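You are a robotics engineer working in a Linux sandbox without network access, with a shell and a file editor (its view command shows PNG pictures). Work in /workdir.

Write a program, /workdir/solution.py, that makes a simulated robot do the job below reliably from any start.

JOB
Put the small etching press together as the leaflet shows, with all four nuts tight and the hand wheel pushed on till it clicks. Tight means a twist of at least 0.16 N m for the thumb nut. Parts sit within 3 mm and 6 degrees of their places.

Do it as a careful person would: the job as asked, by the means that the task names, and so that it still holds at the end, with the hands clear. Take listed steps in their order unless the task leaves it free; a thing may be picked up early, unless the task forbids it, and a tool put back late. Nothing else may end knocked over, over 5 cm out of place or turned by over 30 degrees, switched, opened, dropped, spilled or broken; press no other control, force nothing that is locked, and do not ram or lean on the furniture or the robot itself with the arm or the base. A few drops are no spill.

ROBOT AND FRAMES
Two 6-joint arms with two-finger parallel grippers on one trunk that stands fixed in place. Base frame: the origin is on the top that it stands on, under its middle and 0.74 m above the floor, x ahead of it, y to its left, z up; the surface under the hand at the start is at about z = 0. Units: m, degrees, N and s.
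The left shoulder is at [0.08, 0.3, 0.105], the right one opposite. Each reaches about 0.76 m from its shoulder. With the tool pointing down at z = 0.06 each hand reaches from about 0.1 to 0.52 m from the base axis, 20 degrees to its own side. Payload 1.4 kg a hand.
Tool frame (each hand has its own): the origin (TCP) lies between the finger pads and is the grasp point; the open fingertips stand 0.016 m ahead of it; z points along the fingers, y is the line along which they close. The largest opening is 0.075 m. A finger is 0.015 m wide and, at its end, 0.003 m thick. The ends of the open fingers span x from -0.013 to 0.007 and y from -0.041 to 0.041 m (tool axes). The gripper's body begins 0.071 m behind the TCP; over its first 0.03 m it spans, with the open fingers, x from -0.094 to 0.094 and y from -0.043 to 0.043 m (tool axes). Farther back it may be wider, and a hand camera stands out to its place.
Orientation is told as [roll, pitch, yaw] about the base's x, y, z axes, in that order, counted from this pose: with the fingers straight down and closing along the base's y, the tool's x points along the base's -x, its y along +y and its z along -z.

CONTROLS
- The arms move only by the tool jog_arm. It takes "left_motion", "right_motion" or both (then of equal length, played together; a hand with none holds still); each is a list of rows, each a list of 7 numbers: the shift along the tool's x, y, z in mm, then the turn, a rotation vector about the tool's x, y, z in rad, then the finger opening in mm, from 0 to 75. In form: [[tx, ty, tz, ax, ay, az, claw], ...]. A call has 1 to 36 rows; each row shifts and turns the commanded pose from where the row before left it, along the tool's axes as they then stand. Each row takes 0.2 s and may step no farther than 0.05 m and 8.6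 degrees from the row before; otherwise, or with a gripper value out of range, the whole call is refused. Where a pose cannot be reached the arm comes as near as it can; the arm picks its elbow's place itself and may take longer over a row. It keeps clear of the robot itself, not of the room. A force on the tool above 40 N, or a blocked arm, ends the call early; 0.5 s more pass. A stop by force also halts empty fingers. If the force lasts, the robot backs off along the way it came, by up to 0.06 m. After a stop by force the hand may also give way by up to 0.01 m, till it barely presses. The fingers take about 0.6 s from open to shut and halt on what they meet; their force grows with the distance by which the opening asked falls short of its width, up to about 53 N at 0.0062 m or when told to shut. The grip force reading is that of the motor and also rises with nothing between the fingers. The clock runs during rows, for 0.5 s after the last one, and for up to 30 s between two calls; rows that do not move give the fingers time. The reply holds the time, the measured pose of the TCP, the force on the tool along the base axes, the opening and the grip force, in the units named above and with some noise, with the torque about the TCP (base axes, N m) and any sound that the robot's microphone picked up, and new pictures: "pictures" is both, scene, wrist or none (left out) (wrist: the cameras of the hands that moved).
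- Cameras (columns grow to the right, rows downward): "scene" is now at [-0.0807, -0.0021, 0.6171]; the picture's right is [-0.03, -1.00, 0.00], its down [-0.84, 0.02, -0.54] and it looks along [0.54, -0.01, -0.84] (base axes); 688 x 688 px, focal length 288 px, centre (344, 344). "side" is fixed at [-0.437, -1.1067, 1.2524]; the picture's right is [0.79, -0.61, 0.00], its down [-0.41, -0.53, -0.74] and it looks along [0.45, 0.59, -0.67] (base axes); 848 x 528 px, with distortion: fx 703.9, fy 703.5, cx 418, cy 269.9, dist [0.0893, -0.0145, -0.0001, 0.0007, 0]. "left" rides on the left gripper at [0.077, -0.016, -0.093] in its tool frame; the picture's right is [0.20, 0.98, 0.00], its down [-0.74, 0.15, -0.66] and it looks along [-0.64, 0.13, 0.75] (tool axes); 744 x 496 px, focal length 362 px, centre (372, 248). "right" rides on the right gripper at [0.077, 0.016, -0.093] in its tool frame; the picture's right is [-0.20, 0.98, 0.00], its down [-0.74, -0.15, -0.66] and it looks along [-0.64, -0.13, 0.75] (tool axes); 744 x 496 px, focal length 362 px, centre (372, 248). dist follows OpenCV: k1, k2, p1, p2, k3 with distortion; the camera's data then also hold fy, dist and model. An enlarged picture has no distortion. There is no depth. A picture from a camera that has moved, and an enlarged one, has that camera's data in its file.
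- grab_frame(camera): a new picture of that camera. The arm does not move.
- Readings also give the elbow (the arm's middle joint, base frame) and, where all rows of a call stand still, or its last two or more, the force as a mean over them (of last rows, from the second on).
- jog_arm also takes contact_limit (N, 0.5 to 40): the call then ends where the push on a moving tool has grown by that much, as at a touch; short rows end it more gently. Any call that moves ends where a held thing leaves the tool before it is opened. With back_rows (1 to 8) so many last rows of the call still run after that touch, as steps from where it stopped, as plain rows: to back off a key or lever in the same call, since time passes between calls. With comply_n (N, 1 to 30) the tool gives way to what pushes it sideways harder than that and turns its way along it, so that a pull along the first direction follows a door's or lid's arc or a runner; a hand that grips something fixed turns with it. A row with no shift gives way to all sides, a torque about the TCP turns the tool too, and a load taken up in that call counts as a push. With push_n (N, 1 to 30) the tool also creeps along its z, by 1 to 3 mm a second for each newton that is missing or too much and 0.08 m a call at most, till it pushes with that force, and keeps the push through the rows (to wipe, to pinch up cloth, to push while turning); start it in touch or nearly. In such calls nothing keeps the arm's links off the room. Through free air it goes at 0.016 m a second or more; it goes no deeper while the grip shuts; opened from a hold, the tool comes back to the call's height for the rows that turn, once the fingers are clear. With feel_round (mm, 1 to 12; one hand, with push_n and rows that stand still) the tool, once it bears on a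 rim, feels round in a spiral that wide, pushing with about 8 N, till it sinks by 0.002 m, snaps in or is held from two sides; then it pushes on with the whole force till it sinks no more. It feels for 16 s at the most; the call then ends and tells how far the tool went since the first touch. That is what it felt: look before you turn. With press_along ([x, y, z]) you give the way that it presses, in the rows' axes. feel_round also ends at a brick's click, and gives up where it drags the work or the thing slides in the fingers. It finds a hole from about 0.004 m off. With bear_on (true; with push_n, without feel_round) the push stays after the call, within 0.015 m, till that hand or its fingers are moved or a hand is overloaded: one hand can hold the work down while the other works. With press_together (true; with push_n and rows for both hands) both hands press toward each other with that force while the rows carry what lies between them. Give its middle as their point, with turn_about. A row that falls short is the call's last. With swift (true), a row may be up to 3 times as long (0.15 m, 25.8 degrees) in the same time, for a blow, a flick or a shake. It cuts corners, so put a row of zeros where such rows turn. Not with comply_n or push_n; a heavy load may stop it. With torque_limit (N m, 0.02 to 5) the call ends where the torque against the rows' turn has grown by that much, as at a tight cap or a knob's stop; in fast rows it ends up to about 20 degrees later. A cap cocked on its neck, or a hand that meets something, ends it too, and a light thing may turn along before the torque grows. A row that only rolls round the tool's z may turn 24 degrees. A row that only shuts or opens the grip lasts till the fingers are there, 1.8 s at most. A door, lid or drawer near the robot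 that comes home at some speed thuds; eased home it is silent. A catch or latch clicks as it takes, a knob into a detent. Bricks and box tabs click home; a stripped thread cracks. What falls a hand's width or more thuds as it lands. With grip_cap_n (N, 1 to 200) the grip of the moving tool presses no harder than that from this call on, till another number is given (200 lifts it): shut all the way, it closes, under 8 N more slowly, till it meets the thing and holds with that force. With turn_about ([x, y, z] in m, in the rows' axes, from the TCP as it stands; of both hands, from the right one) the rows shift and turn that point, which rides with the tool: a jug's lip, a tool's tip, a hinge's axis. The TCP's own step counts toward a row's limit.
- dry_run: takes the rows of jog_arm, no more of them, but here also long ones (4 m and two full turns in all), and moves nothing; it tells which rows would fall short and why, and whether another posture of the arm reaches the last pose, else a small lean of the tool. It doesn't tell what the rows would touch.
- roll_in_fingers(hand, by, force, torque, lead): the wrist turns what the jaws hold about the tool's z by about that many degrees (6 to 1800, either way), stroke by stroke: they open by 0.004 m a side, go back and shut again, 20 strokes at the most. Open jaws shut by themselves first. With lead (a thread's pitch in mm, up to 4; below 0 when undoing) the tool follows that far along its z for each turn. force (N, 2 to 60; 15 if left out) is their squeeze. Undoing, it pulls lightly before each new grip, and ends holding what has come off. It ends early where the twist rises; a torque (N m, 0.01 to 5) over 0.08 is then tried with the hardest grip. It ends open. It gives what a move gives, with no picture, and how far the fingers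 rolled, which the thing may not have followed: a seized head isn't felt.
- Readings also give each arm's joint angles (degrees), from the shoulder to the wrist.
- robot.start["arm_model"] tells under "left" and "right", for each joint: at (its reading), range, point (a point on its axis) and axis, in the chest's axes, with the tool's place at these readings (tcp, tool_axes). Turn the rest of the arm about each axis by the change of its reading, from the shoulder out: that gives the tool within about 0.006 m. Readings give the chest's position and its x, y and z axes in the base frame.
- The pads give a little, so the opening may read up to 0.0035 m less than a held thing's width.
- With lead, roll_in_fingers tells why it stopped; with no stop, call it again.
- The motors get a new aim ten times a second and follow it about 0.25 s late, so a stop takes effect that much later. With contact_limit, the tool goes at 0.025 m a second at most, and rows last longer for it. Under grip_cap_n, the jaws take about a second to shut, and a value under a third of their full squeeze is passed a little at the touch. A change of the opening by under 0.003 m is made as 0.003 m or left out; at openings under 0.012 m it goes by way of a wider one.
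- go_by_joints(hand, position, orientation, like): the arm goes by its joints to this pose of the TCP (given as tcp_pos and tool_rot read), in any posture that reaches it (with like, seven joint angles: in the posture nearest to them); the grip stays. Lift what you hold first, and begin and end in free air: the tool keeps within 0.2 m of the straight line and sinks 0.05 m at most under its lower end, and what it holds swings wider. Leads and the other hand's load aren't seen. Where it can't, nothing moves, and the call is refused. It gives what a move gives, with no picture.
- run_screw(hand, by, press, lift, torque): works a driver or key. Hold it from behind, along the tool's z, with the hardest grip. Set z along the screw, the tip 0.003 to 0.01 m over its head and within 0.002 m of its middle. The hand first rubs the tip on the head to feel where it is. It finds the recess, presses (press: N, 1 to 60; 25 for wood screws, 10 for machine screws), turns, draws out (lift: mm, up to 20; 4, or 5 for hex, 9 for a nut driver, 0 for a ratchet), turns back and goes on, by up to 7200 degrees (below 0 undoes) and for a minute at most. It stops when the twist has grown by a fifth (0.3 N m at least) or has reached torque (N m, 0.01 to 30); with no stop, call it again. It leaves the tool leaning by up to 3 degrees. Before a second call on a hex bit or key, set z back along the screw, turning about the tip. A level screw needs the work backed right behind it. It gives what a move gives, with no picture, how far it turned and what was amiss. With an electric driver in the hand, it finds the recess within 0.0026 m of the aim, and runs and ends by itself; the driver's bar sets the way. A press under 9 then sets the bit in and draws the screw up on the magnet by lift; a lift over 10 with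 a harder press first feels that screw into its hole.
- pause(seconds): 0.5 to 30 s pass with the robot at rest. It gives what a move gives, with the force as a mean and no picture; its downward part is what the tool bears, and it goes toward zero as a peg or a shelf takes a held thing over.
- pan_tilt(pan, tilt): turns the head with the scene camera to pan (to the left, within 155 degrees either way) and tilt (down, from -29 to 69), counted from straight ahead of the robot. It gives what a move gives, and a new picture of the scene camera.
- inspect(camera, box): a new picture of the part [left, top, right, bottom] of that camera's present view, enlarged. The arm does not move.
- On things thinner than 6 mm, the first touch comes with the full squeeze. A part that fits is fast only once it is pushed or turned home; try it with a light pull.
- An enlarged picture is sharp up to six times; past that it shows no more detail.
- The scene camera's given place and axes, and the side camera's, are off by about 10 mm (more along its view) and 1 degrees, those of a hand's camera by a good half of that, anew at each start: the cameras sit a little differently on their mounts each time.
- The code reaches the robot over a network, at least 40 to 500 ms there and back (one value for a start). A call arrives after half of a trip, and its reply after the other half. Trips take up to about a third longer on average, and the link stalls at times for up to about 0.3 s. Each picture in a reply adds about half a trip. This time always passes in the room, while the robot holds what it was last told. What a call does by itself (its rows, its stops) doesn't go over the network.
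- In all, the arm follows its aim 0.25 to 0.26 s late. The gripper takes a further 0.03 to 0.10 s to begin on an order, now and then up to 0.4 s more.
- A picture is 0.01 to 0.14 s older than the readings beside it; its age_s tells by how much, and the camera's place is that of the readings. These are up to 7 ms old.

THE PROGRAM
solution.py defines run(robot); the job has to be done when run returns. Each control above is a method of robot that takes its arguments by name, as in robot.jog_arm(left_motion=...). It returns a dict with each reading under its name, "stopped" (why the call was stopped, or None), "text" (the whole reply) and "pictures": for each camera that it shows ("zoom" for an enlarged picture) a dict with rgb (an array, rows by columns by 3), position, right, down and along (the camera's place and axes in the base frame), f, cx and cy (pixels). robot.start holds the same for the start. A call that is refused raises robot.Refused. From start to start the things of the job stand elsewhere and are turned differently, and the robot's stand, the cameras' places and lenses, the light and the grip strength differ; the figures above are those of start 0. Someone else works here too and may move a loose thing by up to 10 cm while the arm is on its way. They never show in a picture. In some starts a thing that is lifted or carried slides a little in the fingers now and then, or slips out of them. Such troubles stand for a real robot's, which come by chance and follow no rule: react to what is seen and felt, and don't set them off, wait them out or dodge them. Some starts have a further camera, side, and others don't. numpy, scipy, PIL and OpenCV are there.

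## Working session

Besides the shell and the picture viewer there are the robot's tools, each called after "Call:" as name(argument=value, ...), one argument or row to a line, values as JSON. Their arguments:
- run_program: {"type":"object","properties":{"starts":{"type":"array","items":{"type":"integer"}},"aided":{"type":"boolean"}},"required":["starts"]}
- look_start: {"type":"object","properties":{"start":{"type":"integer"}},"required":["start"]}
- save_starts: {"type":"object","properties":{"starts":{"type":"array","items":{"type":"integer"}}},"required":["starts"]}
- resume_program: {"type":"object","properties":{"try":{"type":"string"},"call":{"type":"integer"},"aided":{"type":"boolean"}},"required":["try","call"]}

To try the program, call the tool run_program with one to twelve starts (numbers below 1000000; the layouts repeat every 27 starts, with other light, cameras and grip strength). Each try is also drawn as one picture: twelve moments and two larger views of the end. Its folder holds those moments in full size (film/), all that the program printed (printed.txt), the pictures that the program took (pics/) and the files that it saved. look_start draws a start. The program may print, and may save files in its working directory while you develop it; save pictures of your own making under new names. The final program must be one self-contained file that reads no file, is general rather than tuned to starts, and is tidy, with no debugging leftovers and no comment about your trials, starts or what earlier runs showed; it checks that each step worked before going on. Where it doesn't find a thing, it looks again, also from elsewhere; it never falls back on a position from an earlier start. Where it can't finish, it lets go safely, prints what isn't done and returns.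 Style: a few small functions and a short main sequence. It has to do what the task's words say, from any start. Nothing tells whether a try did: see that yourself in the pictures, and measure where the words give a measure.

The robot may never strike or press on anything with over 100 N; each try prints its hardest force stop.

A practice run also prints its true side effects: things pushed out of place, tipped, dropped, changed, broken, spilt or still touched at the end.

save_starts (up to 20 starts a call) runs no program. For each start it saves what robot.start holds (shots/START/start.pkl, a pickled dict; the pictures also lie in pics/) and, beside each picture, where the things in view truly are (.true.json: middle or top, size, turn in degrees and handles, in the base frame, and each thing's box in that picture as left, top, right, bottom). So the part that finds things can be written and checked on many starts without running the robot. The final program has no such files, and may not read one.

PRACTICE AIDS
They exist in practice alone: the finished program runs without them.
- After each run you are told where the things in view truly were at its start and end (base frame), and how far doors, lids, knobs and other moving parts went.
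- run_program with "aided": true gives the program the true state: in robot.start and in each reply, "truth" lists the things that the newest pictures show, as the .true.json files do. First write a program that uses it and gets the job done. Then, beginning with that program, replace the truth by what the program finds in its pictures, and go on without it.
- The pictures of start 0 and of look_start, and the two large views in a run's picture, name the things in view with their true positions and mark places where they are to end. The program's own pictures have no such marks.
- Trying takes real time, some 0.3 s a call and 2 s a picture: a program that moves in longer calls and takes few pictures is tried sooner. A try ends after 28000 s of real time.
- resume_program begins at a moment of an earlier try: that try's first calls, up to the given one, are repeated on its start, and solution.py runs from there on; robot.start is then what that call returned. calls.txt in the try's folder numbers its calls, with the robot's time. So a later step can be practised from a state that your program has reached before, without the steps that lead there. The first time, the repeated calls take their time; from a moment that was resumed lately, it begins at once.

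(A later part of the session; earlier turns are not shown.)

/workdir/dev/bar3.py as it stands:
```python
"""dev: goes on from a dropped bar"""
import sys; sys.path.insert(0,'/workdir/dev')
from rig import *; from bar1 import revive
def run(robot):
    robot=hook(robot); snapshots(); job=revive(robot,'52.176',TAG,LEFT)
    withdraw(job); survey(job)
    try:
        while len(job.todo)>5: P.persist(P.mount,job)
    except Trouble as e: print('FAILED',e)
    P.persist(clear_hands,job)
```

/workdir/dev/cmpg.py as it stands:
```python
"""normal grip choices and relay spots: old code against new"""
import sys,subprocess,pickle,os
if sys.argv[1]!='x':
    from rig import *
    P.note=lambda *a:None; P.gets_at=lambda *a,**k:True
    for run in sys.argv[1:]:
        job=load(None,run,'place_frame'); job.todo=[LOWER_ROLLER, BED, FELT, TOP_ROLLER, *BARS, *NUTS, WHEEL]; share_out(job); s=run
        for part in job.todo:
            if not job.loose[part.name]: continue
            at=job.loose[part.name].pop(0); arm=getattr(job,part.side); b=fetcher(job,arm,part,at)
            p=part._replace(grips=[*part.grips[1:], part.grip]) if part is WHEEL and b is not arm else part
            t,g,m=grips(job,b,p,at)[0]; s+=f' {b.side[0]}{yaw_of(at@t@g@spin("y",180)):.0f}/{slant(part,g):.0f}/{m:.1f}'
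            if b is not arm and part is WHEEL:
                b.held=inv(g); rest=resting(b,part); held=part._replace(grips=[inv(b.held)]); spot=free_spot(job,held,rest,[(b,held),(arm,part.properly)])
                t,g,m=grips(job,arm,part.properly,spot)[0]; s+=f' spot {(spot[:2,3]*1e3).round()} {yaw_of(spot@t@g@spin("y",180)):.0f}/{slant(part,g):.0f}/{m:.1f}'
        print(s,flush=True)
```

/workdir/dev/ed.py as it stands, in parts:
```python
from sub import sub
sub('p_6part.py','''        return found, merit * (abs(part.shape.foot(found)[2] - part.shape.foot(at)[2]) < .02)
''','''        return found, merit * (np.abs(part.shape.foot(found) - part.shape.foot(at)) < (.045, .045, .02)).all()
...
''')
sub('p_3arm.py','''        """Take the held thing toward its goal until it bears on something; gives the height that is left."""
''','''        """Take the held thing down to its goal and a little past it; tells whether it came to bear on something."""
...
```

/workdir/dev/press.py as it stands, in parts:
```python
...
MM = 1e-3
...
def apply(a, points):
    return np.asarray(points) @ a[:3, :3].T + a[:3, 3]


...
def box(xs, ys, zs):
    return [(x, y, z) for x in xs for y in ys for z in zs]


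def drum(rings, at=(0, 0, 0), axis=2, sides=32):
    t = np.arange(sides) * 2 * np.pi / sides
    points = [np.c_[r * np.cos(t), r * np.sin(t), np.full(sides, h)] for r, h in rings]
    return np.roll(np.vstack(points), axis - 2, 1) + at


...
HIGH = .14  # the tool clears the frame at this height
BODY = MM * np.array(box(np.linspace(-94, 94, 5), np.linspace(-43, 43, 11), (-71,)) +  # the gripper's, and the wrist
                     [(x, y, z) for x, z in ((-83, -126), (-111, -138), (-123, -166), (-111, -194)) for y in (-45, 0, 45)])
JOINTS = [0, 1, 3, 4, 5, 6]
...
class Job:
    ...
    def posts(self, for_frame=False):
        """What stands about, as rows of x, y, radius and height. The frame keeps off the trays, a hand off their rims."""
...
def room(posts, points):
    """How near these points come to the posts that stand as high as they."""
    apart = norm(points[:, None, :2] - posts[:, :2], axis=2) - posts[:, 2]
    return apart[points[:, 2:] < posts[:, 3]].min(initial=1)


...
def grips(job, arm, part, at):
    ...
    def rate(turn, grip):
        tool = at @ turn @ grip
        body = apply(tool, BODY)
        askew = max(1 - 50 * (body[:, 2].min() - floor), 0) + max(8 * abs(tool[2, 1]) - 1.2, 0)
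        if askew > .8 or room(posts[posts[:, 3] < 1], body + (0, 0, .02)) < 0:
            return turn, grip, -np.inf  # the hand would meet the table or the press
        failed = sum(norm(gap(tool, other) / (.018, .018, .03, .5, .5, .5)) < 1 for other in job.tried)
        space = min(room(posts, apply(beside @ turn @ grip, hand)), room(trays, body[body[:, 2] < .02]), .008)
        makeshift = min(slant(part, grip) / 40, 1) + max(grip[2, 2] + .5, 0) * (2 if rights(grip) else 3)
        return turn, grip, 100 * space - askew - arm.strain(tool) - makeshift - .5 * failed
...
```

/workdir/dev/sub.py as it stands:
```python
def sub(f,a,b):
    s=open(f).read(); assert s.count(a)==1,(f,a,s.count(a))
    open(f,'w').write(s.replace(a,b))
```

```bash
cd /workdir/dev && cat > /tmp/ed5.py <<'E'
from sub import sub
f='p_3arm.py'
sub(f,"""BODY = MM * np.array(box(np.linspace(-94, 94, 5), np.linspace(-43, 43, 11), (-71,)) +  # the gripper's, and the wrist
                     [(x, y, z) for x, z in ((-83, -126), (-111, -138), (-123, -166), (-111, -194)) for y in (-45, 0, 45)])""",
"""BODY = MM * np.array(box(np.linspace(-94, 94, 5), np.linspace(-43, 43, 11), (-71,)))  # the gripper's, in the tool
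WRIST = MM * drum([(50, y) for y in (-45, 0, 45)], (-83, 0, -166), axis=1, sides=12)""")
sub('p_6part.py',"""        if askew > .8 or room(posts[posts[:, 3] < 1], body + (0, 0, .02)) < 0:
""","""        if askew > .8 or room(posts[posts[:, 3] < 1], np.r_[body, apply(tool, WRIST)] + (0, 0, .02)) < 0:
""")
E
PYTHONPATH=. python3 /tmp/ed5.py && python3 build.py; python3 -c "
from press import *; print((WRIST[:12]*1e3).round()[::2].tolist(), np.unique(WRIST[:,1]))"; python3 cmpg.py 52.177 52.185; python3 bt5.py | sed 's/np.float64//g'; (cat bar3.py; echo "TAG,LEFT='mount5',6") > ../solution.py
```

```text
[[-83.0, -45.0, -116.0], [-40.0, -45.0, -141.0], [-40.0, -45.0, -191.0], [-83.0, -45.0, -216.0], [-126.0, -45.0, -191.0], [-126.0, -45.0, -141.0]] [-0.045  0.     0.045]
52.177 l3/0/-2.5 l93/0/0.7 l-90/0/0.8 l3/0/0.7 l-90/0/-1.6 l-90/0/-1.0 r30/0/0.8 r30/0/0.8 r5/0/0.8 r5/0/0.8 r135/70/-1.5 spot [ 270. -110.] 30/0/0.6
52.185 l-1/0/0.8 l89/0/0.6 r89/0/0.7 l-1/0/0.8 r89/0/0.7 r88/0/0.7 r-135/0/0.5 r75/0/0.6 r0/0/0.8 r90/0/0.1 r-30/35/-1.2 spot [180. 124.] 0/0/0.8
[(6, -60, (-5.4)), (13, -61, (-7.1)), (35, -64, (-7.3)), (35, 116, (-7.9)), (13, 119, (-12.5)), (6, 120, (-16.0))]
   take l lean 6 slant 174 m -5.4 n 6 | put [260. 180.   8.] up [ 0. -1.  0.] m -0.7 5s | take l lean 38 slant 159 m -1.4 n 4 | put [220. 170.  37.] up [ 1. -0.  0.] m -0.7 8s | take l lean 52 slant 30 m -0.1 n 6 | put [280. 180.   9.] up [0. 0. 1.] m 0.8 5s | take l lean 8 slant 0 m 0.8 n 6
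   take r lean 38 slant 134 m -4.1 n 8 | put [ 140. -110.   37.] up [-1.  0.  0.] m -2.1 8s | take r lean 52 slant 30 m -0.3 n 8 | put [ 330. -220.    9.] up [0. 0. 1.] m 0.8 5s | take r lean 8 slant 0 m 0.8 n 6
   take r lean 0 slant 174 m -1.8 n 8 | put [ 190. -100.    8.] up [ 0. -1.  0.] m -0.8 5s | take r lean 38 slant 159 m -1.5 n 4 | put [200. -90.  37.] up [ 1. -0.  0.] m -1.0 7s | take r lean 52 slant 30 m -0.1 n 8 | put [ 330. -220.    9.] up [0. 0. 1.] m 0.8 5s | take r lean 8 slant 0 m 0.8 n 6
```

```bash
cd /workdir; ls; ls dev | head -150; wc -l dev/p_*.py; ls runs | tail -5
```

```text
dev
keep
pics
runs
shots
solution.py
start0
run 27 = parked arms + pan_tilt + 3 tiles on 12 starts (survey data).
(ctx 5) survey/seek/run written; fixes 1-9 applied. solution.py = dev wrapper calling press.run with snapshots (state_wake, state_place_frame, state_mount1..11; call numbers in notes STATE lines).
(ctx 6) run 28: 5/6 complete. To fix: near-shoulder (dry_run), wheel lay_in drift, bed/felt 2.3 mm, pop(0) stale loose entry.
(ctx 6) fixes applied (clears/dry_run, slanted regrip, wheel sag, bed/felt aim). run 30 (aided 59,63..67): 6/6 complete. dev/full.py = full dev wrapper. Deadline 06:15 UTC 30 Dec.
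__pycache__
a1.py
bar1.py
bar2.py
bar3.py
bd.py
bed1.py
bed2.py
bfit.py
bt.py
bt2.py
bt3.py
bt4.py
bt5.py
bt6.py
build.py
c1.py
cal.py
cl.py
cmpg.py
crop.py
d1.py
d2.py
dip.py
dr.py
drop1.py
e.py
ed.py
f1.pkl
f1.py
f2.pkl
f2.py
f3.py
f4.py
fb.py
fd.py
fe.py
final.py
flip1.py
flip2.py
fm.py
fm2.py
fq.py
fs.py
full.py
fz.py
hf.py
hs.py
hz.py
inj.py
k1.py
k2.py
k3.py
kin.py
lay.py
lay2.py
lg.py
lv.py
ly.py
mir.py
mot.py
mv.py
nuty.py
odd.py
off.py
old26
old28
old32
old33
old34
old37
old38
old41
old43
old47
old51
ov.py
ov2.py
ov3.py
ov4.py
ov5.py
p_1geo.py
p_2vis.py
p_3arm.py
p_4find.py
p_5job.py
p_6part.py
p_7nut.py
p_8wheel.py
p_9main.py
pfit.py
pl1.py
plot.py
press.py
rc.py
rig.py
rm1.py
rm2.py
rm3.py
s1.py
s2.py
show.py
slid.py
sol_full26.py
sub.py
sv.py
sv1.py
sv2.py
sv3.py
sv4.py
sv5.py
sv6.py
sv7.py
sv8.py
sz.py
t1.py
tb.py
tr1.py
tr2.py
tr3.py
tr4.py
tt.py
tv.py
v1.py
vis.py
w1.py
w2.py
w3.py
w4.py
wf.py
wr.py
ws.py
zm.py
  221 dev/p_1geo.py
  128 dev/p_2vis.py
  307 dev/p_3arm.py
  145 dev/p_4find.py
  204 dev/p_5job.py
  395 dev/p_6part.py
   58 dev/p_7nut.py
   52 dev/p_8wheel.py
  153 dev/p_9main.py
 1663 total
052_start173
052_start176
052_start177
052_start185
053_start176
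```

```bash
cd /workdir/dev; mkdir -p old53; cp p_*.py old53/; cat p_1geo.py p_2vis.py
```

```text
"""Assemble the small etching press.

Every part has a solid model that is matched to the edges in the pictures. The hand cameras measure
the held part against the frame, and the arms are steered joint by joint through their friction.
"""
import contextlib
import copy
import functools
import itertools
from typing import NamedTuple

import cv2
import numpy as np
from numpy.linalg import inv, norm
from scipy.optimize import least_squares
from scipy.spatial import ConvexHull
from scipy.spatial.transform import Rotation

MM = 1e-3
DEG = np.pi / 180


class Trouble(Exception):
    """A step did not work out."""


# ---------------------------------------------------------------- poses (4 x 4, metres)

def rot(vector):
    return Rotation.from_rotvec(vector).as_matrix()


def pose(turn=np.eye(3), place=(0, 0, 0)):
    out = np.eye(4)
    out[:3, :3], out[:3, 3] = turn, place
    return out


def shift(x=0, y=0, z=0):
    return pose(place=(x, y, z))


def along(at, distance):
    """A shift along a pose's z."""
    return shift(*at[:3, 2] * distance)


def spin(axis, degrees):
    return pose(Rotation.from_euler(axis, degrees, degrees=True).as_matrix())


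def twist(step):
    return pose(rot(step[3:]), step[:3])


def untwist(a):
    return np.r_[a[:3, 3], Rotation.from_matrix(a[:3, :3]).as_rotvec()]


def apply(a, points):
    return np.asarray(points) @ a[:3, :3].T + a[:3, 3]


def between(a, b, share):
    return a @ twist(share * untwist(inv(a) @ b))


def gap(a, b):
    """The shift and the turn that lead from a to b, along the outer axes."""
    return np.r_[b[:3, 3] - a[:3, 3], Rotation.from_matrix(b[:3, :3] @ a[:3, :3].T).as_rotvec()]


def yaw_of(a):
    return np.arctan2(a[1, 0], a[0, 0]) / DEG


def wrap(degrees):
    return (degrees + 180) % 360 - 180


def flat(x, y, z, yaw=0):
    return shift(x, y, z) @ spin('z', yaw)


def upright(a, z=0):
    return flat(*a[:2, 3], z, yaw_of(a))


def pinch(x, y, z, heading, lean=0):
    """A tool pose with the fingertips at this point; lean tips the fingers away from the camera."""
    return flat(x, y, z, heading) @ spin('y', 180 - lean) @ shift(z=-15.5 * MM)


# ---------------------------------------------------------------- solid models (given in mm)

def box(xs, ys, zs):
    return [(x, y, z) for x in xs for y in ys for z in zs]


def drum(rings, at=(0, 0, 0), axis=2, sides=32):
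    t = np.arange(sides) * 2 * np.pi / sides
    points = [np.c_[r * np.cos(t), r * np.sin(t), np.full(sides, h)] for r, h in rings]
    return np.roll(np.vstack(points), axis - 2, 1) + at


def hull_edges(corners, step):
    """Points along the edges of a convex piece: place, direction and both faces' normals."""
    hull, rows = ConvexHull(corners), []
    for i, (face, others) in enumerate(zip(hull.simplices, hull.neighbors)):
        for j, other in enumerate(others):
            n1, n2 = hull.equations[[i, other], :3]
            if other > i and n1 @ n2 < 0.9999:
                a, b = corners[np.delete(face, j)]
                count = max(1, round(norm(b - a) / step))
                rows += [np.r_[a + (b - a) * (k + .5) / count, (b - a) / norm(b - a), n1, n2] for k in range(count)]
    return np.array(rows)


def ring_edges(radius, x, y, z):
    t = np.arange(20) * np.pi / 10
    out, up = np.c_[np.cos(t), np.sin(t), 0 * t], np.tile([0, 0, 1 if z > 0 else -1], (len(t), 1))
    return np.c_[(out * radius + (x, y, z)) * MM, np.cross(up, out), up, up]


class Shape:
    """Convex pieces with their edges; plain pieces only hide things, rings are circles on top or underneath."""

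    def __init__(self, pieces, plain=(), rings=(), step=2.0):
        corners = [np.array(piece, float) * MM for piece in (*pieces, *plain)]
        self.corners = np.vstack(corners)
        self.planes = [np.unique(ConvexHull(c).equations.round(7), axis=0) for c in corners]
        edges = [self.exposed(hull_edges(c, step * MM), k) for k, c in enumerate(corners[:len(pieces)])]
        self.edges = np.vstack(edges + [ring_edges(*ring) for ring in rings])

    def exposed(self, edges, own):
        for a, b in ((6, 9), (9, 6)):
            for k, planes in enumerate(self.planes):
                beside = edges[:, :3] + .2 * MM * (edges[:, a:a + 3] - .5 * edges[:, b:b + 3])
                edges = edges[((beside @ planes[:, :3].T + planes[:, 3]).max(1) > 0) | (k == own)]
        return edges

    def plus(self, other, at):
        """This shape with another on it that hides some of its edges."""
        both = copy.copy(self)
        both.planes = self.planes + [planes @ inv(at) for planes in other.planes]
        return both

    def foot(self, at):
        """The point under the shape's middle, as low as its lowest corner."""
        corners = apply(at, self.corners)
        return np.r_[corners.mean(0)[:2], corners[:, 2].min()]

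    def laid(self, turn, foot=(0, 0, 0)):
        return shift(*foot - self.foot(turn)) @ turn

    def hides(self, eye, points):
        rays = points - eye
        end, hidden = 1 - .4 * MM / norm(rays, axis=1), np.zeros(len(points), bool)
        for planes in self.planes:
            slope = rays @ planes[:, :3].T + 1e-13
            t = -(planes[:, :3] @ eye + planes[:, 3] + .03 * MM) / slope
            hidden |= np.where(slope < 0, t, 0).max(1, initial=0) < np.minimum(np.where(slope > 0, t, 9).min(1), end)
        return hidden

    def seen_from(self, eye):
        """The visible edge points, and how much each counts: outlines more than creases."""
        e = self.edges
        rays = (eye - e[:, :3]) / norm(eye - e[:, :3], axis=1)[:, None]
        a, b, bend = (e[:, 6:9] * rays).sum(1), (e[:, 9:] * rays).sum(1), (e[:, 6:9] * e[:, 9:]).sum(1)
        facing = np.minimum(a, b) > .15
        weight = np.where((a * b < 0) | facing & (bend > .9999), 1, .4 * (facing & (bend < .8)))
        keep = weight > 0
        keep[keep] = ~self.hides(eye, e[keep, :3])
        return e[keep], weight[keep]


def frame_shape():
    pieces = [box((-99.6, 99.6), (-54.4, 54.4), (1.4, 6.7))]
    for a in (1, -1):
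        pieces += [box((a * 75.2, a * 84.9), (-33.5, 33.5), (6.7, 38.2)),
                   box((-5.6, 5.6), (a * 35.1, a * 46.9), (6.7, 19.6))]
        for b in (1, -1):
            post = ((5.6, 6.7), (43.6, 6.7), (35.7, 77.6), (8.2, 77.6), (5.6, 74.9))
            pieces += [[(a * x, b * y, z) for y in (35.1, 46.9) for x, z in post],
                       drum([(3.2, 77.6), (3.2, 98), (1.8, 100)], (a * 26, b * 41, 0), sides=16),
                       box((a * 75.2, a * 84.9), (b * 30.8, b * 33.5), (38.2, 42.9))]
    return Shape(pieces, step=2.5)


def roller_shape(front, collar=()):
    return Shape([drum([(12.5, -33.7), (14, -32.2), (14, 32.2), (12.5, 33.7)], axis=1),
                  drum([(5, -33.7), (5, -49.8), (4, -50.8)], axis=1, sides=16),
                  drum([(5, 33.7), (5, front - 1), (4, front)], axis=1, sides=16), *collar])


@functools.cache
def finger_shape(opening):
    tip, knee = box((-6.5, 5.5), (0, 2.76), (15.5,)), box((-27.4, 7.2), (0, 6.4), (-12.8,))
    root, block = box((-55.8, 7.2), (2.05, 19.3), (-44.1,)), box((-60, 7.3), (1.9, 22), (-44.1, -66))

    def both(*pieces):
        return [[(x, side * (y + opening / 2), z) for x, y, z in piece] for piece in pieces for side in (1, -1)]
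    return Shape(both(tip + knee, knee + root), both(block) + [box((-94, -15), (-62, 62), (-62, -100))], step=1.5)


SHAPES = {
    'frame': frame_shape(),
    'tray': Shape([box((-126.3, 126.3), (-126.3, 126.3), (0, 8))], step=5),
    'lower roller': roller_shape(51),
    'top roller': roller_shape(71, [drum([(7.5, 50.7), (7.5, 53.5)], axis=1, sides=16)]),
    'bed plate': Shape([box((-100, 100), (-28, 28), (0, 6))]),
    'felt': Shape([box((-55, 55), (-26, 26), (0, 4))]),
    'bearing bar': Shape([box((-37, 37), (-8, 8), (0, 9.8)), box((-4.9, 4.9), (-5.7, 5.7), (-9, 0))],
                         rings=[(3.7, x, 0, 9.8) for x in (26, -26)]),
    'thumb nut': Shape([drum([(11.3, 4.1), (11.3, 14)]), drum([(7, 0), (7, 4.1)], sides=20)],
                       rings=[(3.2, 0, 0, 14), (3.2, 0, 0, 0)]),
    'hand wheel': Shape([drum([(26, 17), (28, 19), (28, 26.2), (26, 28.2)]), drum([(10.5, -2), (10.5, 17)])],
                        rings=[(7.8, 0, 0, 29), (22, 0, 0, 28.2), (5.1, 0, 0, -2)]),
}


# ---------------------------------------------------------------- matching models to pictures

class View:
    """A picture, where its camera is taken to be, and the shapes that stand in the way."""

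    def __init__(self, picture, place=None, blockers=()):
        self.rgb, self.f = picture['rgb'], picture['f']
        self.centre = np.array([picture['cx'], picture['cy']]) - .5
        self.size = np.array(self.rgb.shape[1::-1])
        self.pose = camera_pose(picture) if place is None else place
        self.blockers = list(blockers)
        self.smooth = cv2.GaussianBlur(self.rgb.astype(np.float32), (0, 0), .8)

    def move(self, place):
        self.blockers = [(shape, place @ inv(self.pose) @ at) for shape, at in self.blockers]
        self.pose = place

    def pixels(self, points):
        local = (points - self.pose[:3, 3]) @ self.pose[:3, :3]
        return local[..., :2] / np.maximum(local[..., 2:], MM) * self.f + self.centre

    def colours_at(self, points):
        column, row = np.clip(self.pixels(points).round(), 0, self.size - 1).astype(int).T
        return self.smooth[row, column]

    def outline(self, shape, at):
        """The visible edge points of a shape, their pixels, their normals in the picture, their weights."""
        eye = self.pose[:3, 3]
        edges, weight = shape.seen_from(apply(inv(at), eye))
        points = apply(at, edges[:, :3])
        pixels = self.pixels(points)
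        keep = ((pixels > 4) & (pixels < self.size - 5)).all(1)
        for other, place in self.blockers:
            keep[keep] = ~other.hides(apply(inv(place), eye), apply(inv(place), points[keep]))
        along = self.pixels(points + .1 * MM * edges[:, 3:6] @ at[:3, :3].T) - pixels
        normals = along[:, ::-1] * (1, -1) / (norm(along, axis=1)[:, None] + 1e-12)
        return edges[keep, :3], pixels[keep], normals[keep], weight[keep]

    def nearest(self):
        """For each of twelve directions and each pixel, the nearest edge of that direction."""
        gx, gy = (cv2.Sobel(np.sqrt(self.smooth), -1, k, 1 - k) * 12.5 for k in (1, 0))
        edge = cv2.Canny(gx.astype(np.int16), gy.astype(np.int16), 12, 24, L2gradient=True) > 0
        angle, maps = .5 * np.arctan2(2 * (gx * gy).sum(2), (gx * gx - gy * gy).sum(2)), []
        for way in np.arange(12) * np.pi / 12:
            on = edge & (np.abs(np.sin(angle - np.float32(way))) < .3)
            on[0, 0] = True
            label = cv2.distanceTransformWithLabels(np.uint8(~on), cv2.DIST_L2, 5, labelType=cv2.DIST_LABEL_PIXEL)[1]
            maps.append(np.argwhere(on)[:, ::-1].astype(np.int16)[label - 1])
        return np.array(maps)

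    def probe(self, pixels, normals, reach):
        """How far along each normal the best edge lies, and how strong it is."""
        steps = np.arange(-reach - 1, reach + 1.1, .5)
        line = pixels[:, None] + steps[:, None] * normals[:, None]
        profile = sum(cv2.remap(self.smooth, np.float32(line + side * normals[:, None, ::-1] * (1, -1)), None,
                                cv2.INTER_LINEAR, borderMode=cv2.BORDER_REPLICATE) for side in (-1.5, 0, 1.5)) / 3
        slope = norm((profile[:, 2:] - profile[:, :-2]) / np.sqrt(4 * profile.mean(1, keepdims=True) + 20), axis=2)
        a, b, c, steps = slope[:, :-2], slope[:, 1:-1], slope[:, 2:], steps[2:-2]
        merit = np.sqrt(b) * ((b >= a) & (b > c)) * np.exp(-(steps / reach) ** 2)
        best = np.arange(len(pixels)), merit.argmax(1)
        a, b, c = a[best], b[best], c[best]
        return steps[best[1]] + .25 * (a - c) / np.minimum(a - 2 * b + c, -1e-6), b * (merit[best] > 0)

    def slopes(self, at, points, normals, freedom):
        start = self.pixels(apply(at, points))
        moved = [self.pixels(apply(at @ twist(way * 1e-3), points)) for way in freedom]
        return ((np.array(moved) - start) * normals).sum(2).T * 1e3


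def camera_pose(picture):
    axes = np.c_[picture['right'], picture['down'], picture['along']]
    return pose(Rotation.from_matrix(axes).as_matrix(), picture['position'])


def freedom(at, about, shifts, turns):
    """Twists of a thing at a pose that shift it (mm) along and turn it (degrees) about another pose's axes."""
    change, sizes = inv(at) @ about, np.r_[np.ones(3) * shifts * MM, np.ones(3) * turns * DEG]
    return np.array([untwist(change @ twist(way * 1e-3) @ inv(change)) * 1e3 for way in np.diag(sizes) if way.any()])


def search(view, shape, at, ways, tries):
    """Slide many guesses onto the nearest edges; gives the best as amounts of the ways."""
    points, _, normals, weight = view.outline(shape, at)
    points, normals, weight = (a[::len(points) // 200 + 1] for a in (points, normals, weight))
    slopes, weight = view.slopes(at, points, normals, ways), weight * 12 / weight.sum()
    squares = (slopes[:, :, None] * slopes[:, None]).reshape(len(points), -1)
    direction = np.round(np.arctan2(normals[:, 1], normals[:, 0]) * 12 / np.pi).astype(int) % 12
    guesses = np.random.default_rng(0).normal(size=(tries, len(ways))) * np.linspace(0, 1.8, tries)[:, None]
    for scale in (12, 9, 7, 5, 4, 4, 3, 3, 2, 2, 1.5):
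        steps = guesses @ ways
        pixels = view.pixels(apply(at, points @ rot(steps[:, 3:]).transpose(0, 2, 1) + steps[:, None, :3]))
        cell = np.clip(pixels.round(), 0, view.size - 1).astype(int)
        miss = view.nearest[direction, cell[..., 1], cell[..., 0]] - pixels
        close = 1 / (1 + (miss ** 2).sum(2) / scale ** 2)
        order = np.argsort(.02 * (guesses ** 2).sum(1) - close @ weight)
        trust = close ** 2 * weight * 4 / scale ** 2
        stiffness = (trust @ squares).reshape(len(guesses), len(ways), -1) + .3 * np.eye(len(ways))
        pull = (trust * (miss * normals).sum(2)) @ slopes - .1 * guesses
        guesses = (guesses + np.linalg.solve(stiffness, pull[..., None])[..., 0])[order[:max(20, len(order) * 3 // 4)]]
    return guesses[0]


def match(view, shape, at, ways, tries=400):
    """The pose near a guess at which a shape fits the picture, and the share of its edges that are there."""
    if len(view.outline(shape, at)[0]) < 15:
        return at, 0.
    amounts = search(view, shape, at, ways, tries)
    at = at @ twist(amounts @ ways)
    for reach in (5, 4, 3, 2, 2):
        points, pixels, normals, weight = view.outline(shape, at)
        if len(points) < 15:
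            return at, 0.
        offset, strength = view.probe(pixels, normals, reach)
        slopes, more = view.slopes(at, points, normals, ways), np.zeros(len(ways))
        for _ in range(4):
            rest = offset - slopes @ more
            trust = np.clip((strength - .15) / .6, 0, 1) / (1 + (rest / (.35 * reach)) ** 2) ** 2 / (.6 * reach) ** 2
            stiffness = slopes.T @ (slopes * trust[:, None]) + np.eye(len(ways))
            more = np.linalg.solve(stiffness, slopes.T @ (trust * offset) - amounts)
        amounts, at = amounts + more, at @ twist(more @ ways)
    return at, np.average((np.abs(rest) < 1.2) & (strength > .25), weights=weight)


def best(fits):
    return max(fits, key=lambda fit: fit[1])
```

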